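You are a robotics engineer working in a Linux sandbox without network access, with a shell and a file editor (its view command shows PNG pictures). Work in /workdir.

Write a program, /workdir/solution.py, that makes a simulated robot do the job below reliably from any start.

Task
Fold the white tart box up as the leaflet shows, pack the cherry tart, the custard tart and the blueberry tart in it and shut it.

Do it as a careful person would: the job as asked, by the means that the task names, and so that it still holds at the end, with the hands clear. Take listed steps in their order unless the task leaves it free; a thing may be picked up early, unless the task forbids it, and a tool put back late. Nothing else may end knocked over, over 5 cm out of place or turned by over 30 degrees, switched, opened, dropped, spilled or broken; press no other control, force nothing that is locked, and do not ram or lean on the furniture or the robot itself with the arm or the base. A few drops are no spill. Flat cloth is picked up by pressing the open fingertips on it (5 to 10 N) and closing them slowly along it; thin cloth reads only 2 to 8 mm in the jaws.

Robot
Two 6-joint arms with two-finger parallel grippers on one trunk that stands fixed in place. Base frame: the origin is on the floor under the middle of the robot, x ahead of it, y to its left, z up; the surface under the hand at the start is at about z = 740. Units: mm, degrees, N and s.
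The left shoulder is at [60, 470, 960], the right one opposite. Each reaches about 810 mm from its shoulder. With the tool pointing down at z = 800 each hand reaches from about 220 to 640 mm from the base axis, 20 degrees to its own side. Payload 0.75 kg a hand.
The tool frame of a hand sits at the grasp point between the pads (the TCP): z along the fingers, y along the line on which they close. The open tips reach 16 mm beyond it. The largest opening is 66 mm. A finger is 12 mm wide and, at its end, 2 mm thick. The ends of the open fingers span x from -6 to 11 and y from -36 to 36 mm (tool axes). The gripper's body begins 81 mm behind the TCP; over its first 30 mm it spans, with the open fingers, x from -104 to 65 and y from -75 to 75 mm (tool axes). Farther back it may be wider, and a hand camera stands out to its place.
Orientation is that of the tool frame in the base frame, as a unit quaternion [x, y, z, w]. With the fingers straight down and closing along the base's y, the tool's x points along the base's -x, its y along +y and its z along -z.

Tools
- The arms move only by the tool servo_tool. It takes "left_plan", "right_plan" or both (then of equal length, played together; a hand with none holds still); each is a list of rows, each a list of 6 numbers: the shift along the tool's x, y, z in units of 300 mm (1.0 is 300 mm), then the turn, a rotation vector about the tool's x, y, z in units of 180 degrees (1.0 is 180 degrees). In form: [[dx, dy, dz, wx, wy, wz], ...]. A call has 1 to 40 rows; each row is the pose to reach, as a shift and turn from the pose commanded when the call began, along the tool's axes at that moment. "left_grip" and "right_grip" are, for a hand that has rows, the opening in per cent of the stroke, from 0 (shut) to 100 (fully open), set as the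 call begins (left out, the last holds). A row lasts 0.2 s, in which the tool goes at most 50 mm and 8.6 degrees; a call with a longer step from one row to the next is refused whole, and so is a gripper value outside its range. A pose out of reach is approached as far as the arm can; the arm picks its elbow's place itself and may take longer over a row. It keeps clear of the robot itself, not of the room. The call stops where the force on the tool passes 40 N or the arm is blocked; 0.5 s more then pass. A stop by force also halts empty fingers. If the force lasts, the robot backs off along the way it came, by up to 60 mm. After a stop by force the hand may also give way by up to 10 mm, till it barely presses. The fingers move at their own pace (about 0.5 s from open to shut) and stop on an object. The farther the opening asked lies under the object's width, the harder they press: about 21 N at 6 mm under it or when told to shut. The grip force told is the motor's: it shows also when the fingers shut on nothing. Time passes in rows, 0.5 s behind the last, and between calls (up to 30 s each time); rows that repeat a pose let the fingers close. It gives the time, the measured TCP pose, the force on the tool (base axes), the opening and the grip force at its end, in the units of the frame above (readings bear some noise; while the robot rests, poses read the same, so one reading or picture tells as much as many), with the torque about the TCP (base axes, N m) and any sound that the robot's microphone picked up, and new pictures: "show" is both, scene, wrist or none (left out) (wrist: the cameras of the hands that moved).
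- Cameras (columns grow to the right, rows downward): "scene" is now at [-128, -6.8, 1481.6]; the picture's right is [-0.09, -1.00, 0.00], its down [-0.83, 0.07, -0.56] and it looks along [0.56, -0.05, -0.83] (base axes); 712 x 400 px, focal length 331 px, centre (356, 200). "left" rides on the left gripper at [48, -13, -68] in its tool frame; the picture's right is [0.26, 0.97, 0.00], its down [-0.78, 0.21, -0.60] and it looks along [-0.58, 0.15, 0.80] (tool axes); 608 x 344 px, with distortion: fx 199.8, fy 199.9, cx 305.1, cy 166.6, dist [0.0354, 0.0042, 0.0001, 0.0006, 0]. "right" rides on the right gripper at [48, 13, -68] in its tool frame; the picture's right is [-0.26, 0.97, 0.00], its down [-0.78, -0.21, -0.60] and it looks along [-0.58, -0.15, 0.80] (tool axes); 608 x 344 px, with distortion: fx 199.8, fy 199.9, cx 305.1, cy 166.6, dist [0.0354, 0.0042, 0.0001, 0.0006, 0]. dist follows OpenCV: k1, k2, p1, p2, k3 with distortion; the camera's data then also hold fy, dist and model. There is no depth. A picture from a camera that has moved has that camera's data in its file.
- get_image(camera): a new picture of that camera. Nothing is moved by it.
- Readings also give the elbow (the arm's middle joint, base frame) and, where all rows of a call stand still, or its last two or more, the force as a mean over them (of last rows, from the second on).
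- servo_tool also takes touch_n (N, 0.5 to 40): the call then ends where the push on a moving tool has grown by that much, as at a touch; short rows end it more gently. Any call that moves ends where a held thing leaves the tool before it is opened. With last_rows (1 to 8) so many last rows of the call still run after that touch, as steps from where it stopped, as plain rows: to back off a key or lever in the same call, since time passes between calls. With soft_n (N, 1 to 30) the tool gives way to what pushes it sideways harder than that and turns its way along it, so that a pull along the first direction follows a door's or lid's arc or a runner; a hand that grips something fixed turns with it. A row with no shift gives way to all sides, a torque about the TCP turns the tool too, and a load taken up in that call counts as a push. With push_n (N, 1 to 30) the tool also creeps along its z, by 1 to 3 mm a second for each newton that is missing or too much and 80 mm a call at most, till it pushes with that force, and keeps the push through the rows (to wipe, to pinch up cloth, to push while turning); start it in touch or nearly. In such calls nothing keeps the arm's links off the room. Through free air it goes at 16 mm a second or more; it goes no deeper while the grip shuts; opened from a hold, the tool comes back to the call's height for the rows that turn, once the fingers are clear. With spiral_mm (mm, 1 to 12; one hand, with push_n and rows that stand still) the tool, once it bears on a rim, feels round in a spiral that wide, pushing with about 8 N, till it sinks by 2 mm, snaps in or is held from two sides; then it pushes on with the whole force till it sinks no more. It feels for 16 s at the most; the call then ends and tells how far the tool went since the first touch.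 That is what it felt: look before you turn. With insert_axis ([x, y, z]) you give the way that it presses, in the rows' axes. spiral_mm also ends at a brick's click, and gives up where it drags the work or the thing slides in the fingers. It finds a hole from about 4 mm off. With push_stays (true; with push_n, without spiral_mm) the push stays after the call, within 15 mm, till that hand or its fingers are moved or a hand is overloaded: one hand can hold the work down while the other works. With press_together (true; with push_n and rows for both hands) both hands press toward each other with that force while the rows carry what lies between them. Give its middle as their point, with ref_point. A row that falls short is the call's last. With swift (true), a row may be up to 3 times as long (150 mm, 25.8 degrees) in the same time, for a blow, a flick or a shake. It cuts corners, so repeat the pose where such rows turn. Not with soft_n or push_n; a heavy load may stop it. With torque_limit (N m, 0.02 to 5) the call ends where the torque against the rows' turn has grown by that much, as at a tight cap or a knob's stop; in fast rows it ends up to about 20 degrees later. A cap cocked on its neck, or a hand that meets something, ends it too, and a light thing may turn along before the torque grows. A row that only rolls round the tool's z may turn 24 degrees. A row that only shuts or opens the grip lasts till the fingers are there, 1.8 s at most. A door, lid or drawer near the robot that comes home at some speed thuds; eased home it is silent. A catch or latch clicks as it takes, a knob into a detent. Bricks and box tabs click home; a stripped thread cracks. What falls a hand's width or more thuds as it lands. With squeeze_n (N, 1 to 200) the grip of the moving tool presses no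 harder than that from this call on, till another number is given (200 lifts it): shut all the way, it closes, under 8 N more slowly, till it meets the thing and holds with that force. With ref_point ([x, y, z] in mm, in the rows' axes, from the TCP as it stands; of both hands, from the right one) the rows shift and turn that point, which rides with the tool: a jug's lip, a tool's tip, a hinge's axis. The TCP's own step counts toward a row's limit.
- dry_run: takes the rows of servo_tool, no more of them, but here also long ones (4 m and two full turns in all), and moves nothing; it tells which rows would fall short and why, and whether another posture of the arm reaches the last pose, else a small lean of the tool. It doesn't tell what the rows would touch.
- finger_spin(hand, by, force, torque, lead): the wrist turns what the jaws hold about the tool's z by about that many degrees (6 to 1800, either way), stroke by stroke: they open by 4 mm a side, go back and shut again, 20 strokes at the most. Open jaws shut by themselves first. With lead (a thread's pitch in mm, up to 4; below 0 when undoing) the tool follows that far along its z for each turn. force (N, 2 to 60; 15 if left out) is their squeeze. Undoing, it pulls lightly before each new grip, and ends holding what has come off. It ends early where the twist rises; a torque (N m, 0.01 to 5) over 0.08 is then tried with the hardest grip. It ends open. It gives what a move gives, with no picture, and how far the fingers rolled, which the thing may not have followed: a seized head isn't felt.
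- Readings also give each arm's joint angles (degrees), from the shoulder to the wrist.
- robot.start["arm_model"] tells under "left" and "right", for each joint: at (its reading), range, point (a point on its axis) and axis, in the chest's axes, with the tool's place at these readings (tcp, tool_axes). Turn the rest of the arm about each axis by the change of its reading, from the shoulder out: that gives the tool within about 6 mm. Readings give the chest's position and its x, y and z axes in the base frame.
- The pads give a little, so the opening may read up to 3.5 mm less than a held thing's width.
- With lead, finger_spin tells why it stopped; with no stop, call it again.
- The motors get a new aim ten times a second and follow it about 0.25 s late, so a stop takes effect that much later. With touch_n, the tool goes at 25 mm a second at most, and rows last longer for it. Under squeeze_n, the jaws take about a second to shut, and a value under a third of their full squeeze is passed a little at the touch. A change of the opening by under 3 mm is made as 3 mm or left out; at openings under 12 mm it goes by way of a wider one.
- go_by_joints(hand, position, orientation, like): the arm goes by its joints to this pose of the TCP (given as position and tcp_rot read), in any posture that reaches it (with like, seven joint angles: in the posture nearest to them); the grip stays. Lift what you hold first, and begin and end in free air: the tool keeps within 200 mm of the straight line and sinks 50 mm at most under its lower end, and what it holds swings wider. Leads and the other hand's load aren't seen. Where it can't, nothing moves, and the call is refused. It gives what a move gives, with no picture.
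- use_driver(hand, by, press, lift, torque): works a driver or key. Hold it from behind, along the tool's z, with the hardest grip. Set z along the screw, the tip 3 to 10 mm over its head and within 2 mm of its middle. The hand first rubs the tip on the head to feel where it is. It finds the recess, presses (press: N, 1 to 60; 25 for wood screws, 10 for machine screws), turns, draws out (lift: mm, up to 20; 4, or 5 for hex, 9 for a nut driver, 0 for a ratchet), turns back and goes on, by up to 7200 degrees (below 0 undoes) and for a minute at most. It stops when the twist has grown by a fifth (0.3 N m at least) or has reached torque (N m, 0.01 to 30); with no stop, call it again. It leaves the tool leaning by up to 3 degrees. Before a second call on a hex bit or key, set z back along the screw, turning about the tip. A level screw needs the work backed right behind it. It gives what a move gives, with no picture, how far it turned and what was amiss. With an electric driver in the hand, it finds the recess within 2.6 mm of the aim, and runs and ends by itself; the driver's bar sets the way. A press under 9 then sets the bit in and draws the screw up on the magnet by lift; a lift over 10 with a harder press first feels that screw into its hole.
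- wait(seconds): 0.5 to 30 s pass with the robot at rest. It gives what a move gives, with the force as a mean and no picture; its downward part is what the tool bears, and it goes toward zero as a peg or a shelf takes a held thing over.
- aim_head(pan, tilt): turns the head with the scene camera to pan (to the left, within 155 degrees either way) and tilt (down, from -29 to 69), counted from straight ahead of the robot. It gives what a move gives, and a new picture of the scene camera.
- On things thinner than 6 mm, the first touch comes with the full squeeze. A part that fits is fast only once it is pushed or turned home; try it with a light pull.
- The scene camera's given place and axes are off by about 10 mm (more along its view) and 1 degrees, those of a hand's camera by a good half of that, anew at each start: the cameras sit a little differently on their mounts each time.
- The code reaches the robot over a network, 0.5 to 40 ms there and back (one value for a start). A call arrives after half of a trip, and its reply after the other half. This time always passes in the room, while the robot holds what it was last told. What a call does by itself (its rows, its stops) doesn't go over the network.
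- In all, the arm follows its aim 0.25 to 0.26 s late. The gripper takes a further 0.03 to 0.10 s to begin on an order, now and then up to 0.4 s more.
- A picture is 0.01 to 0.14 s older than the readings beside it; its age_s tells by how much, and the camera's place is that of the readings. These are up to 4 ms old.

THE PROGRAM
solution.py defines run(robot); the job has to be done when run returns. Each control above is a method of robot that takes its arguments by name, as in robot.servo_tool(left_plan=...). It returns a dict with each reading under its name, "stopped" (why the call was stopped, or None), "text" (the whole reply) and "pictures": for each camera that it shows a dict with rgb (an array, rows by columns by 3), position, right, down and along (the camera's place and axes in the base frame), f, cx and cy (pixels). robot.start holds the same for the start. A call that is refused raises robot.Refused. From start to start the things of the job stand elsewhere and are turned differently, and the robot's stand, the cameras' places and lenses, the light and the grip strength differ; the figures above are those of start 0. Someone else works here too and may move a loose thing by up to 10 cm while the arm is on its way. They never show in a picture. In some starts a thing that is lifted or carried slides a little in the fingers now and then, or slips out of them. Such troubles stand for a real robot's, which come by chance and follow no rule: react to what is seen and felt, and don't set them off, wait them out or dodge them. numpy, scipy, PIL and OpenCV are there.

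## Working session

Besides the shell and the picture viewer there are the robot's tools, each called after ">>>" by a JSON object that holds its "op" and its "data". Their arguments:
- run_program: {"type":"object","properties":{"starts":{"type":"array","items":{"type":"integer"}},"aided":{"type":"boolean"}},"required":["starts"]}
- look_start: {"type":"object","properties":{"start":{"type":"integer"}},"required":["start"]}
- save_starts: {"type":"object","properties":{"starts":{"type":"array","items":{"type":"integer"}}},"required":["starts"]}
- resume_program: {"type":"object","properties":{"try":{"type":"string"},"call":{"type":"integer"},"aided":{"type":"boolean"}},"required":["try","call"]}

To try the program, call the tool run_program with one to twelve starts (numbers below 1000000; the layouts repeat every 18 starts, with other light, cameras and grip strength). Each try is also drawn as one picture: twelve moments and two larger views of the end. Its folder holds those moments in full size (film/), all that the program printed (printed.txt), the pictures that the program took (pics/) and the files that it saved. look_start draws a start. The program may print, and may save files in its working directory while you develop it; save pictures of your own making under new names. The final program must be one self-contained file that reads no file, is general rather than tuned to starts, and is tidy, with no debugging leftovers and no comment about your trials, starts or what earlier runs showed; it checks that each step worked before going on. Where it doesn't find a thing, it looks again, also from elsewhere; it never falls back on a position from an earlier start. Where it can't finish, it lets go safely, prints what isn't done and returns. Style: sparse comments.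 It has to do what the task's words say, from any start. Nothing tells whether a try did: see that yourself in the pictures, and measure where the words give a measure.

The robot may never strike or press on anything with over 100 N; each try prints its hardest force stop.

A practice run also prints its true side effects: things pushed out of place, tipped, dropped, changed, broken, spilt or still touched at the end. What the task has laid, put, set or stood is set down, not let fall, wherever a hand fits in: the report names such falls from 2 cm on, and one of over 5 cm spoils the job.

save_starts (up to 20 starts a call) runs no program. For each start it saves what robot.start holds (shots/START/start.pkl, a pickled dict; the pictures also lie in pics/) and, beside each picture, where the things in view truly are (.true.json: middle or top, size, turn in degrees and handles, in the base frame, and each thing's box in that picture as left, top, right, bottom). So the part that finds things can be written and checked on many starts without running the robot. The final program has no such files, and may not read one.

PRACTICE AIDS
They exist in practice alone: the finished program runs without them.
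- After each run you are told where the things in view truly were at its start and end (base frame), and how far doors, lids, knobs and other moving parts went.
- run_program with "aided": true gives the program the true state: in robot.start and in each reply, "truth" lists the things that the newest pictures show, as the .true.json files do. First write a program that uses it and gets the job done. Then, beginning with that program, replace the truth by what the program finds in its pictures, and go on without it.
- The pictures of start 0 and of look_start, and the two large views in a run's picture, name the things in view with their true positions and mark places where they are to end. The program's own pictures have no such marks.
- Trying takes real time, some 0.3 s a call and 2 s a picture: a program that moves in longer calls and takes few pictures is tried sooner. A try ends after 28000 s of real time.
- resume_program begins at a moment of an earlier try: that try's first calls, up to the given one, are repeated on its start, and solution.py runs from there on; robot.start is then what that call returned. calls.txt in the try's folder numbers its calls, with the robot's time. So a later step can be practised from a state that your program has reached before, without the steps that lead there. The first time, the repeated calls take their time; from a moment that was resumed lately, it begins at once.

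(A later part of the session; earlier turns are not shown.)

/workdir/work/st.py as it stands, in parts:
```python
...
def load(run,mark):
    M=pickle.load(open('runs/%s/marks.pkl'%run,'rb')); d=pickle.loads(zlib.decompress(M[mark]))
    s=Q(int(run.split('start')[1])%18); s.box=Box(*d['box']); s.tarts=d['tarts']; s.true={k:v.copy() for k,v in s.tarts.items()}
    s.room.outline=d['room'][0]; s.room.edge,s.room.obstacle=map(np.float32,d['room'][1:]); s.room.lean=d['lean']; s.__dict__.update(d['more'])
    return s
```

```bash
cd /workdir; cat runs/075_start59/printed.txt | cut -c1-260; cat src/x1.py src/dev.py; cat work/hd.py; cat work/g9.py; cat work/h3.py
```

```text
  sight rejected left 25
# 28 (316 259 -57) err [ 10.6 -10.1  -0.5] sh0.94
# 49 (316 259 -57) err [ 3.8 -5.3 -0.2] sh0.94
# 52 (316 259 -57) err [ 6.6 -0.9  0.1] sh0.94
  tarts off 53 {'ch': array([ 9., -0.]), 'cu': array([8., 0.]), 'bl': array([8., 0.])}
== 53 fold the far side t102
# 79 (310 257 -57) fs=28 ffe=0 fbe=0 err [ 6.6 -1.1 -0. ] sh0.86
# 107 (308 258 -56) fs=82 ffe=0 fbe=0 err [ 6.9 -1.2  0.1] sh0.91
  carry 113 blueberry left [558.  24.] -> [560.  75.] slants [33, 33]
  tarts off 130 {'ch': array([ 9., -0.]), 'cu': array([8., 0.]), 'bl': array([12., -2.])}
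# 151 (309 259 -56) fs=94 ffe=-40 fbe=-40 err [ 7.6 -1.2 -0.1] sh0.79
  tarts off 155 {'ch': array([ 9., -0.]), 'cu': array([8., 0.]), 'bl': array([12., -2.])}
  carry 158 cherry right [ 466. -100.] -> [ 590. -190.] slants [8, 8]
    w 39.5
  tarts off 177 {'cu': array([8., 0.]), 'bl': array([12., -2.]), 'ch': array([8., 3.])}
  slide 177 to (435 20 -82)
# 225 (423 22 -83) err [8.6 1.4 0.5] sh0.85
== 225 fold the near side t412
# 248 (424 23 -83) ns=33 nfe=0 nbe=0 err [9.6 0.5 0.2] sh0.86
# 275 (422 24 -84) ns=86 nfe=-11 nbe=-9 err [8.3 0.6 0.2] sh0.83
# 297 (421 24 -84) ns=94 nfe=-37 nbe=-37 err [8.9 0.3 0.3] sh0.77
== 300 raise the inner wall t542
# 326 (420 24 -85) inn=-0 err [7.7 0.7 0. ] sh0.70
# 352 (419 24 -85) inn=-0 err [7.8 0.8 0.1] sh0.72
# 376 (418 23 -86) inn=-0 err [7.9 0.9 0.2] sh0.74
# 400 (417 22 -86) inn=-0 err [ 7.9  0.9 -0. ] sh0.74
# 425 (417 22 -87) inn=-0 err [7.8 0.7 0.1] sh0.73
# 451 (417 24 -87) inn=-0 err [ 7.9  1.2 -0. ] sh0.71 SAW inn=4/-0
# 478 (416 23 -87) inn=-0 err [7.6 0.5 0.3] sh0.73
Not done: fold the box, pack the tarts, shut the box (could not raise the inner wall).
calls 482 real 800

import base64, zlib
STATE=None; STATES=[]
class Dev(Job):
    mend=False; depth=0
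    def n(s): return len(s.robot.log)-1
    def truth(s,things=None):
        b=Box(s.box.base,s.last if hasattr(s,'last') else ()); th=true_box(things or s.robot.get_image(camera='scene')['truth'],b); s.last=dict(b.angle); return b,th
    def sight(s,name):
        n=len(s.calibration.sights); super().sight(name); s.robot.log[-1]['tag']='sight'
        if len(s.calibration.sights)==n: print('  sight rejected',name,s.n())
    def view(s,name,slack=None):
        v=super().view(name,slack); e=s.robot.log[-1]; e['camera']=v.camera
        if s.box: e['box']=(s.box.base,dict(s.box.angle))
        if name=='scene': s.scene_i=s.n()
        return v
    def follow(s,start,views,guesses):
        r=super().follow(start,views,guesses); s.share=r[0]; s.robot.log[s.scene_i]['guesses']=[[dict(x) for x in g] for g in guesses]; return r
    def look(s,*g):
        v=super().look(*g); e=s.robot.log[s.scene_i]; e['tag']='look'; e['views']=len(v)
        if not e.get('truth'):
            if g: print('#',s.scene_i,say(s.box))
            return v
        b,th=s.truth(e['truth']); D=inv(b.base)@s.box.base; d=np.r_[s.box.base[:2,3]-b.base[:2,3],yaw_of(D)]; e['true']=(b.base,dict(b.angle))
        bad={n:s.box.angle[n] for n in CREASES if abs(s.box.angle[n]-b.angle[n])>4 and 'white tart box '+TRUE[n] in th}
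        jump=not hasattr(s,'d0') or abs(d-s.d0).max()>1.5; s.d0=d
        if g or bad or jump or s.share<.55: print('#',s.scene_i,'(%.0f %.0f %.0f)'%(*b.base[:2,3],yaw_of(b.base)),*['%s=%.0f'%(short(n),b.angle[n]) for n in CREASES if any(n in x[0] for x in g)],'err',d,'sh%.2f'%s.share,*['SAW %s=%.0f/%.0f'%(short(n),a,b.angle[n]) for n,a in bad.items()])
        if s.mend: s.box.angle.update({n:b.angle[n] for n,a in bad.items() if abs(a-b.angle[n])>8})
        return v
    def peek(s,tag):
        if not s.robot.start.get('truth'): return
        b,th=s.truth(); s.robot.log[-1]['tag']=tag; D=inv(s.box.base)@b.base; R=b.base[:3,:3].T
        print('   ',s.n(),tag,'d(%.0f %.0f %.1f)'%(*D[:2,3],yaw_of(D)),*['%s=%.0f'%(short(n),a) for n,a in b.angle.items() if abs(a-s.box.angle[n])>1.5],*['%s F%s m%s w%.0f/%.0f'%(h[0],(R@a.force).round(),(R@s.miss(h)).round(),a.width,a.grip_force) for h,a in s.arm.items() if not s.parked(h)])
    def find_tarts(s):
        super().find_tarts(); e=s.robot.log[s.scene_i]
        if e.get('truth'):
            T={t['name']:t for t in e['truth']}; d={k[:2]:(c-T[k+' tart']['centre'][:2]).round() for k,c in s.tarts.items() if k+' tart' in T}
            if max(norm(x) for x in d.values())>5: print('  tarts off',s.n(),d)
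    def carry(s,kind,hand,pick,put):
        print('  carry',s.n(),kind,hand,tf(pick,PAD)[:2].round(),'->',tf(put,PAD)[:2].round(),'slants',[round(deg(np.arccos(-T[2,2]))) for T in (pick,put)]); super().carry(kind,hand,pick,put)
    def set_down(s,hand,T,above=24):
        if not 40<s.arm[hand].width<48: print('    w',s.arm[hand].width)
        super().set_down(hand,T,above)
    def slide(s,r): print('  slide',s.n(),'to (%.0f %.0f %.0f)'%(*r[-1][:2,3],yaw_of(r[-1]))); super().slide(r)
    def drag(s,r): print('  drag',s.n(),'to (%.0f %.0f %.0f)'%(*r[-1][:2,3],yaw_of(r[-1]))); super().drag(r)
    def survey(s,n):
        if s.box.angle['near side']>3 or (STATE and len(s.calibration.places)>2): return
        super().survey(n)
    def get_bearings(s):
        if not STATE: super().get_bearings()
    def bring(s,*a):
        if not (STATE and not s.depth): super().bring(*a)
    def see_to(s,what,done,*a,**k):
        if done(): return
        s.mark(what); s.depth+=1
        try: super().see_to(what,done,*a,**k)
        finally: s.depth-=1
    def pack_tarts(s): s.mark('pack'); super().pack_tarts()
    def tuck_flap(s,t): s.peek('tipped'); super().tuck_flap(t); s.peek('tucked')
    def mark(s,what):
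        n=s.n()+(STATE[1] if STATE else 0); print('==',n,what,'t%.0f'%(time.time()-s.t0))
        c=s.calibration
        s.marks[n]=zlib.compress(pickle.dumps(dict(arm={h:dict(a.__dict__) for h,a in s.arm.items()},cal=(c.head,c.mounts,c.places,c.sights),box=(s.box.base,dict(s.box.angle)),
            room=(s.room.outline,np.float16(s.room.edge),np.float16(s.room.obstacle)),tarts=dict(s.tarts),more=dict(axes=dict(s.axes),unsure=set(s.unsure),clicks=s.clicks),lean=s.room.lean)))
    def restore(s,blob):
        d=pickle.loads(zlib.decompress(base64.b64decode(blob))); c=s.calibration
        for h in SIGN: s.arm[h].__dict__.update(d['arm'][h])
        c.head,c.mounts,c.places,c.sights=d['cal']; s.box=Box(*d['box']); s.tarts=d['tarts']; s.last=dict(s.box.angle)
        s.room.outline=d['room'][0]; s.room.edge,s.room.obstacle=map(np.float32,d['room'][1:]); s.room.lean=d.get('lean',np.array([.3,0,0]))
        s.__dict__.update(d.get('more',dict(axes={k:UP for k in TARTS},unsure=set(),clicks=2)))
def run(robot):
    global STATE
    r=Spy(robot); st=r.start
    if STATES:
        sg=list(st['left_position'])+list(st['right_position']) if 'left_position' in st else list(list(st['pictures'].values())[0]['rgb'][::7,::7].mean((0,1)))*2
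        STATE=min(STATES,key=lambda x:norm(np.subtract(x[2],sg))); print('state',STATE[3],STATE[1])
    if STATE: Calibration.__init__=lambda s,arms,start: setattr(s,'arms',arms)
    if 'left_position' not in r.start: Arm.read0,Arm.read=Arm.read,lambda s,x: s.read0(x) if 'left_position' in x else None
    j=Dev(r); r.job=j; j.t0=time.time(); j.marks={'off':STATE[1] if STATE else 0}
    if STATE: j.restore(STATE[0])
    try: script(j)
    except Failed as e: print('FAILED',e)
    finally: r.save(); pickle.dump(j.marks,open('marks.pkl','wb')); print('calls',j.n(),'real',round(time.time()-j.t0))


# ======== development hooks
import pickle, time
np.set_printoptions(precision=1, suppress=True, linewidth=220)
CAL8={'left':[0.92,1.39,-0.8,-3.39,0.55,-0.51, 0,-0.07,-0.03,0.22,0.05,0.32, -2.41,0.33,0.6,-0.31,0.16,0.21],
      'right':[-1.31,1.1,-1.33,2.53,1.46,-1.46, 0,-0.06,0.19,-0.44,0.33,0.22, -3.43,4.5,3.38,0.02,-0.72,-0.36]}
TRUE={'front':'front wall','top':'wall top','inner':'inner wall','back':'back wall','lid':'lid','flap':'lid flap'}
for n_,t_ in (('near','left'),('far','right')):
    TRUE.update({n_+' side':t_+' side',n_+' wing':t_+' lid wing',n_+' front ear':t_+' front ear',n_+' back ear':t_+' back ear'})
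def short(n): return ''.join(w[0] for w in n.split()) if ' ' in n else n[:3]
def true_box(things,box):
    th={t['name']:t for t in things}; src=[];dst=[]
    for n,t in TRUE.items():
        t=th.get('white tart box '+t)
        if t: box.angle[n]=t['now']
    if box.angle['top']>60 and box.angle['front']==0: box.angle['front']=90.
    b0=box.base; box.base=np.eye(4); F=box.frames(); box.base=b0
    for n in ('front','back','near side','far side','top','inner','lid','flap'):
        t=th.get('white tart box '+TRUE[n])
        if t and PANELS[n][0]=='base':
            src.append(tf(F[n],PANELS[n][1][:3,3])[:2]); dst.append(t['pivot'][:2])
    if 'white tart box' in th: src.append([0,0]); dst.append(th['white tart box']['centre'][:2])
    if len(src)>1:
        s=np.array(src,float)@[1,1j]; d=np.array(dst,float)@[1,1j]; a=np.angle(((d-d.mean())*np.conj(s-s.mean())).sum()); c=d.mean()-s.mean()*np.exp(1j*a)
        box.base=flat_pose(c.real,c.imag,deg(a))
    return th
def say(box): return '(%.1f %.1f %.1f) '%(*box.base[:2,3],yaw_of(box.base))+' '.join('%s=%.0f'%(short(n),a) for n,a in box.angle.items() if abs(a)>.6)
class Spy:
    """wraps the robot: logs all replies"""
    def __init__(s,robot): s.r=robot; s.start=robot.start; s.log=[dict(robot.start)]; s.Refused=robot.Refused; s.job=None
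    def __getattr__(s,name):
        def call(**kw):
            r=getattr(s.r,name)(**kw); e=dict(r); e['call']=name; s.log.append(e)
            if s.job: e['cal']={h:a.cal.copy() for h,a in s.job.arm.items()}; e['goal']={h:a.goal for h,a in s.job.arm.items()}
            n=[l[:170] for l in r.get('text','').split('\n') if not l.startswith(('stops so','clock','left_','right_','chest','head','left joints','right joints','scene','left cam','right cam'))]
            if n and name!='get_image' or r.get('stopped') or r.get('sound'): print('  NOTE',len(s.log)-1,*[l.split('; the comm')[0].split('(the read')[0] for l in n])
            return r
        return call
    def save(s): pickle.dump(s.log,open('log.pkl','wb'))
import pickle,json,glob,sys,time
for f in ('a_base','b_box','c_see','dev'): exec(compile(open('/workdir/src/%s.py'%f).read(),f,'exec'))
def draw(view,box,crop=None,sc=3,reach=2):
    im=view.lens['rgb'][:,:,::-1].copy(); e=Edges(view,box,reach); off,w=e.nearest(); u=view.project(e.points)
    if crop is None:
        a=np.clip(u.min(0)-15,0,None).astype(int); b=(u.max(0)+15).astype(int); crop=(a[0],a[1],b[0],b[1])
    im=cv2.resize(im[crop[1]:crop[3],crop[0]:crop[2]],None,fx=sc,fy=sc,interpolation=cv2.INTER_CUBIC)
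    for p,o,ww,ol in zip(u,off,w,e.outline):
        cv2.circle(im,tuple(np.int32(((p-crop[:2]+.5)*sc-.5)*16)),16,((0,160,0) if ol else (255,0,255)) if ww>0 and abs(o)<1 else (0,0,255),-1,cv2.LINE_AA,4)
    return im
def sheet(ims,n,name='work/a.png'):
    h=max(i.shape[0] for i in ims); w=max(i.shape[1] for i in ims)
    ims=[cv2.copyMakeBorder(i,0,h-i.shape[0],0,w-i.shape[1],0) for i in ims]; ims+=[ims[0]*0]*(-len(ims)%n)
    cv2.imwrite(name,np.vstack([np.hstack(ims[j:j+n]) for j in range(0,len(ims),n)]))
def shot(k):
    st=pickle.load(open(f'shots/{k}/start.pkl','rb'))
    th=[t for f in glob.glob(f'shots/{k}/pics/*.true.json') for t in json.load(open(f))['things']]
    b=Box(np.eye(4)); T=true_box(th,b); return st,b,T
# overlay of logged looks: g9.py run idx idx ...
exec(open('work/hd.py').read())
for f in ('d_plan','e_job'): exec(compile(open('/workdir/src/%s.py'%f).read(),f,'exec'))
def relook(L,i):
    e=L[i]; lk=Looker.__new__(Looker); lk.box=Box(*e['box'])
    views=[]
    for j in range(i,i+e['views']):
        n=list(L[j]['pictures'])[0]; views.append(View(L[j]['pictures'][n],L[j]['camera'],(.5,.04) if n=='scene' else (.5,.15)))
    sh,b=lk.follow(lk.box.base,views,e['guesses']); t=Box(*e['true'])
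    print(i,'sh%.2f'%sh,*['%s=%.0f/%.0f'%(short(n),b.angle[n],t.angle[n]) for n in CREASES if abs(b.angle[n]-t.angle[n])>3])
    return views,b,t
if __name__=='__main__':
    ims=[]
    for a in sys.argv[1:]:
        if '_' in a: L=pickle.load(open('runs/%s/log.pkl'%a,'rb')); continue
        views,b,t=relook(L,int(a)); u=views[0].project(tf(b.base,[70,0,0])).astype(int)
        ims.append(draw(views[0],b,(u[0]-75,u[1]-65,u[0]+75,u[1]+65),5))
    sheet(ims,2)
exec(open('work/hd.py').read())
exec(open('src/e_job.py').read().split('class Carrier')[0].split('def stretch')[0])
def ft(side,w): return TIP+[0,side*w/2,0]
def show(run,a,b):
    L=pickle.load(open('runs/%s/log.pkl'%run,'rb')); base=[e for e in L[:a+1] if 'box' in e][-1]['box'][0]; print(run)
    for i in range(a,b):
        e=L[i]
        if 'box' in e: base=e['box'][0]
        if e.get('call')!='servo_tool': continue
        A=Arm('right'); A.cal=e['cal']['right']; A.read(e); T=inv(base)@A.pose; P=sorted([tf(T,ft(s,A.width)) for s in (1,-1)],key=lambda p:p[0]); R=base[:3,:3].T
        print(i,'lead %5.1f %5.1f %5.1f trail %5.1f %5.1f w%.0f/%.0f sl%.0f'%(*P[0],*P[1][[0,2]],A.width,A.grip_force,deg(np.arctan2(-T[0,2],-T[2,2]))),'F',(R@A.force).round(),'L',(R@np.array(e['left_force'])).round(),(e['stopped'] or '')[:20],e.get('heard') or '')
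if __name__=='__main__':
    for a in sys.argv[1:]:
        r,i,j=a.split(':'); show(r,int(i),int(j))
```

```bash
cd /workdir; export OMP_NUM_THREADS=1; python work/h3.py 075_start59:300:378; python - <<'E'
import pickle,numpy as np
np.set_printoptions(precision=1,suppress=True,linewidth=200)
import glob
for r in sorted(glob.glob('runs/075_*')):
    L=pickle.load(open(r+'/log.pkl','rb'))
    c=[e for e in L if 'cal' in e][-1]['cal']
    print(r[-2:],'L',c['left'][:6],c['left'][12:15],'R',c['right'][:6],c['right'][12:15])
E
```

```text
075_start59
300 lead 414.5 -180.0 210.6 trail 477.6 210.7 w64/0 sl-0 F [-0.  1.  1.] L [-1. -0.  1.]  
301 lead 414.1 -181.3 208.9 trail 477.2 208.8 w64/0 sl0 F [ 1. -1. -1.] L [0. 0. 0.]  
302 lead 165.0  -5.8 104.8 trail 225.4  98.1 w64/0 sl3 F [ 2. -2.  0.] L [-0.  0.  0.]  
303 lead 137.4  -0.5  92.9 trail 200.7  87.9 w64/0 sl4 F [-2.  2. -1.] L [ 1. -0.  0.]  
306 lead 140.6  -2.2   7.5 trail 204.1   3.4 w64/1 sl4 F [ 1. -2.  5.] L [ 0. -0.  0.]  
307 lead 137.3  -0.7   8.1 trail 200.7   3.5 w64/0 sl4 F [-1. -0.  0.] L [0. 0. 1.]  
308 lead 137.6  -1.2   8.0 trail 200.9   3.5 w64/0 sl4 F [ 0. -0. -0.] L [ 1. -0.  0.]  
309 lead 137.5  -1.3   7.8 trail 200.8   3.2 w64/0 sl4 F [0. 1. 1.] L [ 0.  1. -0.]  
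310 lead 137.1  -0.0   7.7 trail 200.7   3.1 w64/1 sl4 F [ 4. -8. 25.] L [-1. -1.  1.]  
311 lead 135.7  -4.1   6.5 trail 200.8   3.5 w65/0 sl3 F [-4.  3. 18.] L [ 0.  1. -1.]  
312 lead 135.5  -4.0   6.0 trail 200.8   3.5 w65/0 sl3 F [-2.  1. 22.] L [-0.  1. -0.]  
313 lead 135.4  -3.9   5.9 trail 200.7   3.5 w65/0 sl3 F [ 3. -4. 27.] L [0. 1. 1.]  
314 lead 135.4  -3.2   5.6 trail 199.3   3.2 w64/9 sl2 F [ 3. -0. 37.] L [ 2.  1. -0.]  
315 lead 134.8  -3.2   5.5 trail 198.8   3.7 w64/9 sl2 F [10. -2. 19.] L [-0.  0. -0.]  
316 lead 133.5  -3.4   5.6 trail 194.8  20.6 w63/8 sl-14 F [ 8. -2. 20.] L [-1.  0. -1.]  
317 lead 133.8  -4.1   6.0 trail 178.3  28.7 w50/0 sl-27 F [ 3.  4. 16.] L [-1. -1. -0.]  
319 lead 134.1  -5.6   6.2 trail 175.0  27.5 w46/0 sl-28 F [ 3. -3. 11.] L [-0.  0. -1.]  
320 lead 133.7  -5.5   6.2 trail 179.9  29.4 w52/0 sl-27 F [-4.  6. 10.] L [-1. -1.  0.]  
321 lead 133.6  -5.4   6.1 trail 185.9  32.6 w59/0 sl-27 F [-3.  4. 12.] L [-0. -1.  0.]  
322 lead 133.0  -5.4   6.3 trail 191.2  35.8 w65/0 sl-27 F [-4.  6. 11.] L [-0. -1.  0.]  
323 lead 134.3  -5.3   5.8 trail 200.1   9.1 w66/0 sl-3 F [-3.  4. 11.] L [ 1. -0.  1.]  
324 lead 136.1  -7.5   9.9 trail 201.7  13.6 w66/0 sl-3 F [-1. -1.  0.] L [-0.  0.  0.]  
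325 lead 132.6  -3.6  83.7 trail 198.3  83.6 w66/0 sl0 F [-1.  1. -0.] L [-0.  0. -0.]  
328 lead 135.8  -3.5  90.1 trail 201.5  90.2 w66/0 sl-0 F [ 0. -0. -2.] L [ 1.  0. -0.]  
329 lead 138.2  -1.9  93.2 trail 203.7  88.5 w66/0 sl4 F [-1.  1.  0.] L [-0.  0. -0.]  
332 lead 139.3  -1.1   7.5 trail 205.0   3.2 w66/0 sl4 F [ 2. -3.  5.] L [-1. -0. -0.]  
333 lead 139.2  -0.7   7.6 trail 204.9   3.3 w66/0 sl4 F [ 3. -3.  4.] L [-1. -1. -1.]  
334 lead 138.2  -0.1   8.0 trail 204.0   3.4 w66/1 sl4 F [ 2. -1.  2.] L [-0.  1. -1.]  
335 lead 137.7   0.9   7.9 trail 203.5   3.4 w66/1 sl4 F [ 4. -6. 26.] L [ 0. -0.  0.]  
336 lead 138.5  -2.3   6.7 trail 203.6   3.5 w65/0 sl3 F [-2.  3. 20.] L [0. 1. 0.]  
337 lead 138.2  -2.3   5.9 trail 203.5   3.5 w65/0 sl3 F [ 2. -2. 23.] L [ 0. -1. -0.]  
338 lead 138.4  -2.2   5.8 trail 203.9   3.6 w66/0 sl2 F [ 4. -5. 28.] L [1. 0. 0.]  
339 lead 138.4  -2.1   5.7 trail 203.8   3.7 w65/0 sl2 F [ 5. -6. 30.] L [0. 0. 1.]  
340 lead 138.6  -2.2   5.4 trail 200.4   3.3 w62/9 sl2 F [ 4. -1. 35.] L [-0. -1. -0.]  
341 lead 138.3  -2.4   5.3 trail 200.1   4.1 w62/10 sl1 F [10. -3. 20.] L [-0. -0. -0.]  
342 lead 138.1  -2.1   5.6 trail 197.3  20.2 w61/10 sl-14 F [10. -3. 22.] L [-0.  0.  0.]  
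343 lead 138.3  -2.9   5.9 trail 179.4  26.9 w46/0 sl-27 F [ 3.  4. 16.] L [-1.  1.  0.]  
345 lead 137.7  -2.9   5.8 trail 178.8  26.9 w46/0 sl-27 F [ 6. -7. 14.] L [ 0. -1.  0.]  
346 lead 136.5  -2.0   6.2 trail 183.7  29.5 w53/0 sl-26 F [-5.  5. 11.] L [ 0. -0. -0.]  
347 lead 136.5  -2.0   6.3 trail 189.4  32.7 w59/0 sl-27 F [-5.  5. 10.] L [0. 0. 0.]  
348 lead 136.5  -2.2   6.3 trail 195.1  35.4 w66/0 sl-26 F [-4.  4. 11.] L [ 0. -0. -0.]  
349 lead 137.5  -2.8   5.9 trail 203.3   9.1 w66/0 sl-3 F [-5.  5. 10.] L [-1. -1. -1.]  
350 lead 138.2  -2.9  12.6 trail 204.0  16.1 w66/0 sl-3 F [ 1. -0. -1.] L [ 1.  0. -1.]  
351 lead 135.5  -2.8  84.1 trail 201.4  84.0 w66/0 sl0 F [-1.  2. -0.] L [-0. -0.  0.]  
354 lead 137.6  -2.1  91.5 trail 203.5  91.2 w66/0 sl0 F [ 0. -1. -0.] L [-0. -0.  0.]  
355 lead 137.8   0.5  93.1 trail 203.6  88.5 w66/0 sl4 F [ 0.  0. -1.] L [-0.  0.  1.]  
358 lead 140.1  -1.3   7.4 trail 205.9   3.2 w66/0 sl4 F [ 3. -3.  5.] L [ 0.  1. -0.]  
359 lead 138.2   0.1   8.0 trail 203.9   3.3 w66/0 sl4 F [-2. -0.  0.] L [ 0.  1. -1.]  
360 lead 138.4   1.2   7.4 trail 204.2   3.2 w66/0 sl4 F [ 4. -5. 24.] L [-0. -0. -0.]  
361 lead 139.0  -1.8   6.3 trail 204.3   3.6 w65/0 sl3 F [-2.  3. 18.] L [ 0. -1.  0.]  
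362 lead 139.0  -1.6   5.9 trail 204.3   3.6 w65/0 sl3 F [ 3. -4. 25.] L [-0. -1. -0.]  
363 lead 139.1  -1.5   5.9 trail 204.7   3.8 w66/0 sl2 F [ 5. -8. 29.] L [-0. -0. -0.]  
364 lead 139.2  -1.7   5.6 trail 200.5   3.3 w61/12 sl2 F [ 2.  3. 30.] L [ 0.  0. -0.]  
365 lead 139.2  -1.6   5.5 trail 200.3   4.0 w61/12 sl1 F [10. -4. 27.] L [ 0. -1. -0.]  
366 lead 138.7  -1.4   5.4 trail 197.4  19.8 w60/12 sl-14 F [ 9. -3. 27.] L [ 0. -1.  0.]  
367 lead 138.7  -1.8   5.9 trail 179.9  26.7 w46/0 sl-27 F [ 4.  3. 22.] L [1. 0. 0.]  
369 lead 138.6  -1.8   5.9 trail 179.3  26.9 w46/0 sl-27 F [ 7. -7. 17.] L [1. 0. 0.]  
370 lead 137.6  -1.6   6.2 trail 184.4  29.4 w52/0 sl-26 F [-4.  6. 12.] L [-0. -0.  1.]  
371 lead 137.5  -1.4   6.1 trail 190.2  32.1 w59/0 sl-26 F [-4.  6. 12.] L [ 0. -0. -1.]  
372 lead 137.4  -1.5   6.2 trail 196.0  35.2 w65/0 sl-26 F [-5.  7. 13.] L [-1. -0. -0.]  
373 lead 138.8  -2.1   5.9 trail 204.6   9.2 w66/1 sl-3 F [-6.  6. 10.] L [0. 0. 0.]  
374 lead 140.3  -3.3  12.2 trail 205.9  15.8 w66/0 sl-3 F [ 0.  0. -0.] L [0. 0. 1.]  
375 lead 138.4  -1.9  85.1 trail 204.1  84.9 w66/0 sl0 F [-1.  1.  0.] L [-0. -1. -0.]  
55 L [-1.  -0.4  0.2  2.1  1.   1.6] [ 2.6 -2.3  3.9] R [-0.9 -0.6  0.   3.5  1.4 -0.6] [  3.9  -4.5 -11.3]
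57 L [ 0.8  0.  -0.3 -2.  -0.3  0.8] [ 3.  -1.9  5.5] R [ 1.8  0.4 -0.  -5.  -0.5  0.5] [7.8 3.1 2.7]
59 L [-1.   0.  -0.1  1.9 -1.4 -0.2] [  4.5  -3.5 -11. ] R [-1.3 -0.6  0.8  3.9 -1.9 -1.8] [-6.1 -0.5 -2.6]
61 L [ 1.   0.  -0.  -2.9 -0.8 -2. ] [-0.5 -0.9 -5.8] R [-0.2  0.3 -0.2  0.8 -0.4  2.4] [  2.8  -2.3 -15.2]
62 L [ 1.6 -0.   0.1 -3.5  0.3 -0.9] [ 2.6 -4.9 -1.2] R [ 0. -0.  0.  0.  0. -0.] [0. 0. 0.]
63 L [-0.1  0.7 -0.9 -1.9  1.7  0.2] [ 3.5 -0.3 -5.2] R [ 1.9  0.5 -0.2 -2.3 -3.  -1.5] [ 1.5 -1.5 -2. ]
64 L [ 2.4  0.  -0.4 -6.3 -0.8 -1.3] [-2.8 -2.5 -3. ] R [-0.2 -0.   0.2  0.3  0.7  3.1] [ 6.3 -3.4  1.3]
65 L [ 0.2 -0.1  0.2 -0.8 -0.5 -3.5] [ 0.4 -5.4  5.8] R [-0.   0.3 -0.4  0.1  0.2  0. ] [ 1.7 -2.8  7.2]
66 L [ 0.2 -0.1  0.1 -2.3  0.2 -5.2] [ 3.3 -1.9 -0.7] R [ 0.2  0.  -0.2  1.  -2.   3.5] [ 1.9  2.8 -8.4]
67 L [ 1.6  0.5 -0.5 -3.1 -1.  -2.9] [  2.5   1.8 -11.5] R [-0.1 -0.   0.1 -0.8  0.6 -0.3] [-3.4 -5.7 -2.5]
69 L [ 0.7  0.1 -0.4 -0.6 -1.8  1.5] [-2.7  0.3 17.5] R [-0.7 -0.1 -0.1  0.   0.1 -0.4] [-0.9  2.9  4.4]
70 L [ 0.8  0.  -0.3 -2.3 -1.3 -0.6] [ 0.5 -1.5 -3.1] R [-0.8 -0.1  0.   1.9  0.1 -1.9] [-0.4  4.2 -3.7]
```

```bash
cd /workdir; for r in runs/075_*; do echo $r; grep -A4 "raise the inner" $r/printed.txt | grep -v "^==.*fold" | cut -c1-150 | head -4; done; ls runs/075_start59 runs/075_start59/film | head -40
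```

```text
runs/075_start55
runs/075_start57
== 312 raise the inner wall t573
# 316 (440 2 -76) err [-0.4 -1.4  0.1] sh0.88
  NOTE 331 stopped in row 2 (right hand): the held thing left the tool
# 338 (438 6 -76) inn=18 err [-1.3 -0.7  0.1] sh0.88
runs/075_start59
== 300 raise the inner wall t542
# 326 (420 24 -85) inn=-0 err [7.7 0.7 0. ] sh0.70
# 352 (419 24 -85) inn=-0 err [7.8 0.8 0.1] sh0.72
# 376 (418 23 -86) inn=-0 err [7.9 0.9 0.2] sh0.74
runs/075_start61
== 351 raise the inner wall t593
# 377 (429 19 -83) inn=18 err [1.8 2.1 0.1] sh0.80 SAW inn=14/18
  tarts off 382 {'cu': array([4., 1.]), 'ch': array([2., 2.]), 'bl': array([4., 4.])}
  slide 382 to (395 -30 -82)
runs/075_start62
runs/075_start63
== 314 raise the inner wall t534
# 341 (431 6 -78) inn=21 err [4.5 7.5 0.7] sh0.76
  tarts off 346 {'bl': array([0., 6.]), 'ch': array([8., 8.]), 'cu': array([2., 2.])}
  slide 346 to (395 -30 -82)
runs/075_start64
== 311 raise the inner wall t558
# 336 (410 48 -91) inn=20 err [-2.2  0.9 -0.4] sh0.82
  carry 344 cherry right [ 332. -248.] -> [ 310. -270.] slants [8, 8]
  slide 361 to (395 -30 -82)
runs/075_start65
== 328 raise the inner wall t564
# 355 (430 6 -77) inn=18 err [ 0.5  1.1 -0. ] sh0.83
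  slide 360 to (395 -30 -82)
# 395 (395 -32 -82) ffe=87 err [1.5 0.8 0.1] sh0.77
runs/075_start66
== 330 raise the inner wall t568
# 357 (437 6 -80) inn=18 err [3.8 5.  0.5] sh0.85
  tarts off 362 {'cu': array([6., 4.]), 'bl': array([6., 4.]), 'ch': array([5., 7.])}
  slide 362 to (395 -30 -82)
runs/075_start67
== 278 raise the inner wall t474
  carry 282 cherry right [ 379. -218.] -> [ 300. -245.] slants [8, 8]
  slide 301 to (435 -15 -82)
  NOTE 339 stopped in row 2 (right hand): the held thing left the tool
runs/075_start69
== 413 raise the inner wall t676
# 417 (433 11 -78) err [ 3.8 -3.5 -0.4] sh0.77 SAW nfe=-45/-39
# 438 (431 15 -78) inn=18 err [ 3.8 -3.3 -0.2] sh0.76 SAW inn=14/18 SAW nfe=-44/-39
  tarts off 443 {'ch': array([ 2., -5.]), 'cu': array([ 2., -4.]), 'bl': array([ 1., -6.])}
runs/075_start70
== 427 raise the inner wall t729
  tarts off 428 {'bl': array([6., 2.]), 'cu': array([9., 0.]), 'ch': array([6., 3.])}
  slide 428 to (415 -30 -70)
raise the inner wall: a hand finds no room for its work
runs/075_start59:
calls.txt
film
film.png
log.pkl
marks.pkl
pics
printed.txt
solution.py

runs/075_start59/film:
00_0s.png
01_63s.png
02_127s.png
03_186s.png
04_297s.png
05_383s.png
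06_441s.png
07_530s.png
08_620s.png
09_650s.png
10_708s.png
11_751s.png
```

```bash
cd /workdir; export OMP_NUM_THREADS=1; python work/h3.py 075_start61:358:370 075_start63:322:336 075_start64:318:330 075_start65:336:348 075_start66:338:350 075_start57:319:333 075_start69:420:432| cut -c1-110; python - <<'E'
import pickle
L=pickle.load(open('runs/075_start59/log.pkl','rb'))
e=[e for e in L if e.get('truth')][-1]
for t in e['truth']:
    if any(k in t['name'] for k in ('wall',)): print({k:v for k,v in t.items() if k in ('name','now','farthest','most','least','pivot','range')}, t.keys())
E
```

```text
075_start61
358 lead 138.4   0.5   7.6 trail 203.9   3.0 w66/0 sl4 F [-1.  1. -1.] L [0. 1. 0.]  
359 lead 138.5   1.0   6.0 trail 204.1   1.6 w66/0 sl4 F [ 3. -4. 23.] L [-1. -0.  0.]  
360 lead 139.3  -2.1   4.3 trail 204.1   1.5 w65/0 sl3 F [-3.  4. 18.] L [-0.  1.  1.]  
361 lead 139.4  -1.9   4.0 trail 204.7   1.5 w65/0 sl3 F [ 2. -3. 24.] L [-0.  0.  0.]  
362 lead 139.4  -1.9   3.8 trail 204.8   1.5 w65/0 sl2 F [ 2. -5. 29.] L [ 0.  1. -0.]  
363 lead 139.5  -2.1   3.6 trail 205.2   1.6 w66/0 sl2 F [ 3. -5. 28.] L [-0.  0.  1.]  
364 lead 139.5  -2.1   3.6 trail 205.2   2.0 w66/0 sl1 F [ 3. -4. 27.] L [ 0.  0. -0.]  
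365 lead 139.4  -2.2   3.8 trail 200.6   2.1 w61/10 sl2 F [ 4. -0. 33.] L [ 0.  0. -0.]  
366 lead 139.4  -2.1   3.9 trail 200.6   3.2 w61/10 sl1 F [ 8. -4. 24.] L [-0.  1.  0.]  
367 lead 139.0  -2.0   4.1 trail 197.7  18.5 w60/10 sl-14 F [ 9. -3. 26.] L [ 1.  1. -0.]  
368 lead 138.4  -2.3   4.5 trail 190.9  32.1 w59/10 sl-28 F [ 9. -2. 25.] L [-1. -0. -0.]  
369 lead 139.4  -2.0   4.9 trail 182.6  40.9 w56/8 sl-40 F [ 9. -2. 25.] L [0. 1. 0.]  
075_start63
322 lead 137.9   1.8   8.7 trail 203.4   4.2 w66/0 sl4 F [ 1. -1.  0.] L [ 1. -0. -0.]  
323 lead 137.8   1.6   8.6 trail 203.3   4.2 w66/0 sl4 F [0. 1. 0.] L [ 1.  1. -0.]  
324 lead 137.7   2.5   5.4 trail 203.2   1.2 w66/0 sl4 F [ 1. -3. 23.] L [ 1.  1. -1.]  
325 lead 138.0   1.4   4.2 trail 203.2   1.2 w65/0 sl3 F [-0. -2. 24.] L [-1. -0. -0.]  
326 lead 138.0   1.4   3.9 trail 203.6   1.4 w66/0 sl2 F [ 2. -2. 26.] L [ 1. -0.  0.]  
327 lead 138.1   1.3   3.8 trail 204.0   1.4 w66/1 sl2 F [ 1. -3. 22.] L [-1.  0.  0.]  
328 lead 138.2   1.5   3.9 trail 203.8   1.7 w66/0 sl2 F [ 2. -3. 23.] L [0. 0. 0.]  
329 lead 138.6   1.4   4.0 trail 200.1   2.1 w62/10 sl2 F [ 4. -1. 27.] L [1. 1. 0.]  
330 lead 138.7   1.4   4.0 trail 200.2   2.9 w62/10 sl1 F [ 7. -2. 26.] L [0. 1. 0.]  
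331 lead 137.9   1.4   4.2 trail 197.0  18.9 w61/10 sl-14 F [ 9. -7. 30.] L [ 1.  1. -1.]  
332 lead 137.6   1.2   4.9 trail 189.9  32.6 w59/11 sl-28 F [ 8. -5. 26.] L [1. 1. 0.]  
333 lead 137.2   0.7   5.2 trail 181.1  41.7 w57/10 sl-40 F [10. -7. 27.] L [ 0.  0. -0.]  
335 lead 143.5   0.6   5.3 trail 181.9  36.7 w50/6 sl-39 F [-0.  2. 14.] L [1. 1. 0.]  
075_start64
318 lead 140.6 -24.4   8.3 trail 206.3   3.8 w66/0 sl4 F [ 0.  0. -1.] L [ 0. -1.  0.]  
319 lead 139.5 -24.7   8.4 trail 205.2   3.9 w66/0 sl4 F [ 2. -2. -0.] L [ 1. -1. -1.]  
320 lead 139.3 -25.4   5.0 trail 205.0   0.6 w66/0 sl4 F [ 2. -1. 22.] L [-0. -1. -1.]  
321 lead 140.0 -27.3   4.0 trail 204.9   0.6 w65/0 sl3 F [-4.  2. 17.] L [ 0. -0. -1.]  
322 lead 139.9 -27.6   3.3 trail 204.9   0.5 w65/0 sl3 F [-0. -0. 26.] L [ 0. -1.  0.]  
323 lead 140.0 -27.4   3.2 trail 205.8   0.6 w66/0 sl2 F [ 2. -3. 27.] L [-0. -1.  0.]  
324 lead 139.9 -27.4   3.2 trail 205.8   0.8 w66/0 sl2 F [ 2. -2. 29.] L [ 1. -0.  1.]  
325 lead 139.8 -27.6   3.2 trail 204.1   1.1 w64/9 sl2 F [ 4.  0. 28.] L [-0. -1. -1.]  
326 lead 139.8 -27.6   3.2 trail 204.2   1.5 w64/8 sl2 F [ 6.  1. 27.] L [-0.  0. -1.]  
327 lead 139.6 -27.4   3.4 trail 201.3  18.8 w64/8 sl-14 F [ 8. -2. 28.] L [-1. -0. -1.]  
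328 lead 139.3 -27.6   3.4 trail 194.4  32.6 w62/8 sl-28 F [ 9. -0. 27.] L [-0. -0. -0.]  
329 lead 139.2 -27.5   4.0 trail 185.2  42.6 w60/8 sl-40 F [ 5.  2. 27.] L [ 0. -1. -0.]  
075_start65
336 lead 137.8 -24.4   8.0 trail 203.4   3.4 w66/0 sl4 F [-0.  0. -0.] L [-1.  0.  0.]  
337 lead 138.5 -25.9   7.7 trail 204.0   3.2 w66/0 sl4 F [-0. -1. -1.] L [1. 0. 0.]  
338 lead 138.7 -24.6   5.0 trail 204.2   0.7 w66/0 sl4 F [ 1. -5. 22.] L [ 0. -0.  0.]  
339 lead 138.9 -25.7   3.8 trail 203.9   0.7 w65/0 sl3 F [-2.  1. 21.] L [ 0. -1.  0.]  
340 lead 138.9 -25.7   3.6 trail 204.8   0.9 w66/1 sl2 F [ 1. -2. 25.] L [-0. -0. -1.]  
341 lead 139.0 -25.6   3.6 trail 204.6   0.9 w66/0 sl2 F [ 2. -4. 29.] L [ 1. -0.  1.]  
342 lead 138.8 -25.7   3.6 trail 204.8   1.7 w66/0 sl2 F [ 1. -4. 26.] L [ 0. -0.  0.]  
343 lead 138.9 -25.4   3.5 trail 199.7   1.6 w61/9 sl2 F [ 5. -3. 34.] L [-0. -0. -0.]  
344 lead 139.1 -25.6   3.8 trail 199.9   2.7 w61/10 sl1 F [ 7.  0. 23.] L [-0.  0.  0.]  
345 lead 138.6 -25.7   3.9 trail 196.6  18.3 w60/9 sl-14 F [ 8. -1. 22.] L [0. 0. 0.]  
346 lead 138.2 -25.4   4.3 trail 189.9  31.9 w59/9 sl-28 F [ 9. -2. 25.] L [ 1. -0. -1.]  
347 lead 139.2 -25.3   4.7 trail 181.9  40.7 w56/9 sl-40 F [ 9.  0. 24.] L [-1.  1.  0.]  
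075_start66
338 lead 138.4   3.5  11.0 trail 204.2   6.6 w66/0 sl4 F [ 0. -1.  0.] L [0. 0. 0.]  
339 lead 136.8   4.9  11.6 trail 202.5   6.8 w66/0 sl4 F [-1.  0. -1.] L [ 1. -0.  0.]  
340 lead 137.8   4.7   6.9 trail 203.6   2.6 w66/0 sl4 F [ 1. -3. 18.] L [ 0. -1.  0.]  
341 lead 138.0   3.2   4.8 trail 203.4   2.3 w65/0 sl3 F [ 0. -3. 23.] L [0. 1. 0.]  
342 lead 138.2   3.2   4.7 trail 204.0   2.4 w66/0 sl2 F [-0. -2. 23.] L [-0. -0.  0.]  
343 lead 138.1   3.3   4.7 trail 203.9   2.5 w66/0 sl2 F [ 2. -5. 24.] L [-0. -1. -0.]  
344 lead 138.1   3.2   4.6 trail 204.0   3.1 w66/0 sl1 F [ 1. -2. 27.] L [0. 0. 1.]  
345 lead 138.5   3.6   4.7 trail 200.6   3.2 w62/10 sl1 F [ 5. -4. 32.] L [ 1. -1. -0.]  
346 lead 138.5   3.5   4.6 trail 200.6   4.0 w62/10 sl1 F [ 8. -6. 24.] L [-1. -0. -1.]  
347 lead 138.2   3.2   5.0 trail 197.4  20.2 w61/9 sl-14 F [ 8. -4. 23.] L [-1. -1.  0.]  
348 lead 137.8   3.1   5.3 trail 190.5  33.5 w60/9 sl-28 F [ 8. -3. 23.] L [ 0. -1. -0.]  
349 lead 139.5   3.3   5.7 trail 181.9  41.9 w56/8 sl-40 F [10. -4. 24.] L [ 0.  0. -0.]  
075_start57
319 lead 143.2 -23.8   7.2 trail 209.0   2.9 w66/0 sl4 F [-2.  1. -2.] L [0. 1. 0.]  
320 lead 141.6 -22.5   9.8 trail 207.3   5.2 w66/0 sl4 F [-0.  1. -1.] L [-1. -0.  0.]  
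321 lead 143.6 -23.9   7.7 trail 209.3   3.5 w66/0 sl4 F [ 0. -2. -2.] L [-0.  1.  1.]  
322 lead 143.2 -22.7   3.9 trail 208.7  -0.4 w66/0 sl4 F [-0.  1. 14.] L [-1. -0. -0.]  
323 lead 143.5 -22.8   2.4 trail 208.5  -0.6 w65/0 sl3 F [-1. -3. 22.] L [1. 1. 1.]  
324 lead 143.6 -22.8   2.4 trail 209.5  -0.0 w66/0 sl2 F [-0. -1. 20.] L [-0.  1.  0.]  
325 lead 143.7 -22.8   2.5 trail 202.5   0.3 w59/9 sl2 F [ 4. -4. 24.] L [ 1.  0. -1.]  
326 lead 143.6 -22.8   2.7 trail 202.3   1.2 w59/10 sl1 F [ 8. -5. 26.] L [ 0. -0. -1.]  
327 lead 143.8 -22.6   2.8 trail 199.9  17.4 w58/10 sl-15 F [ 8. -5. 26.] L [-0. -0.  0.]  
328 lead 143.3 -22.5   3.1 trail 193.3  30.3 w57/10 sl-29 F [ 8. -4. 28.] L [-1.  0. -0.]  
329 lead 144.2 -22.3   3.7 trail 185.6  39.1 w54/9 sl-41 F [ 9. -5. 27.] L [-1.  1.  0.]  
331 lead 148.3 -20.5   3.8 trail 182.4  33.9 w46/0 sl-41 F [-1.  1.  4.] L [ 0. -0.  0.] stopped in row 2 (ri 
332 lead 147.9 -20.1   3.8 trail 183.4  34.7 w47/0 sl-41 F [-2.  5.  5.] L [-0.  0.  0.]  
075_start69
420 lead 138.6   1.7  11.5 trail 204.3   7.0 w66/0 sl4 F [ 1. -0.  0.] L [-0. -0.  1.]  
421 lead 139.7   1.9  10.4 trail 205.4   6.2 w66/0 sl4 F [ 0. -0. -0.] L [0. 0. 1.]  
422 lead 139.1   2.7  10.7 trail 204.8   6.3 w66/0 sl4 F [-1.  1. -1.] L [-1. -0. -2.]  
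423 lead 139.8   1.3   5.0 trail 205.5   1.0 w66/0 sl4 F [ 0. -3. 16.] L [-0.  0. -1.]  
424 lead 139.7   0.3   3.7 trail 205.7   1.0 w66/0 sl3 F [-0. -2. 23.] L [0. 1. 0.]  
425 lead 139.7   0.2   3.7 trail 205.8   1.3 w66/0 sl2 F [-1. -1. 22.] L [ 0. -0. -1.]  
426 lead 140.1   0.2   3.4 trail 200.0   1.2 w60/10 sl2 F [ 3. -2. 24.] L [ 1. -0. -1.]  
427 lead 140.0   0.1   3.6 trail 199.6   2.5 w60/10 sl1 F [ 7. -4. 25.] L [-0. -0. -0.]  
428 lead 139.3   0.1   3.6 trail 196.5  18.3 w59/9 sl-14 F [ 8. -5. 26.] L [ 0. -1.  1.]  
429 lead 138.9   0.1   4.4 trail 189.8  31.6 w58/9 sl-28 F [ 8. -3. 26.] L [-0.  0. -0.]  
430 lead 139.5   0.3   4.3 trail 181.4  40.2 w55/8 sl-41 F [10. -5. 26.] L [-0. -0.  0.]  
{'name': 'white tart box inner wall', 'pivot': [423.0, -126.0, 742.0], 'now': -0.2} dict_keys(['name', 'centre', 'handles', 'moves', 'axis', 'pivot', 'now', 'shut_open'])
{'name': 'white tart box back wall', 'pivot': [412.0, 112.0, 742.0], 'now': -0.0} dict_keys(['name', 'centre', 'moves', 'axis', 'pivot', 'now', 'shut_open'])
{'name': 'white tart box wall top', 'pivot': [423.0, -119.0, 741.0], 'now': 0.5} dict_keys(['name', 'centre', 'moves', 'axis', 'pivot', 'now', 'shut_open'])
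{'name': 'white tart box front wall', 'pivot': [420.0, -66.0, 742.0], 'now': -0.0} dict_keys(['name', 'centre', 'moves', 'axis', 'pivot', 'now', 'shut_open'])
```

View /workdir/runs/075_start59/film/09_650s.png

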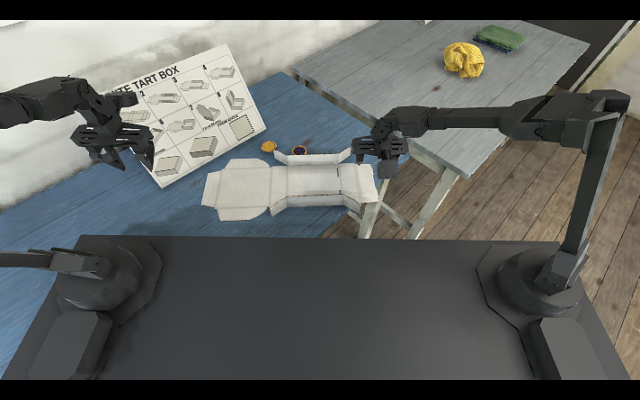

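```bash
cd /workdir; export OMP_NUM_THREADS=1; python - <<'E'
import pickle,cv2,numpy as np
L=pickle.load(open('runs/075_start59/log.pkl','rb'))
ims=[]
for i in (304,305,326,327):
    e=L[i]; 
    for n,p in e['pictures'].items():
        im=p['rgb'][:,:,::-1]
        print(i,n,im.shape)
        if n=='scene': im=cv2.resize(im[80:260,250:570],None,fx=1.9,fy=1.9,interpolation=cv2.INTER_CUBIC)
        ims.append(cv2.resize(im,(608,344)))
cv2.imwrite('work/a.png',np.vstack([np.hstack(ims[:2]),np.hstack(ims[2:4])]))
E
```

```text
304 scene (400, 712, 3)
305 right (344, 608, 3)
326 scene (400, 712, 3)
327 right (344, 608, 3)
```

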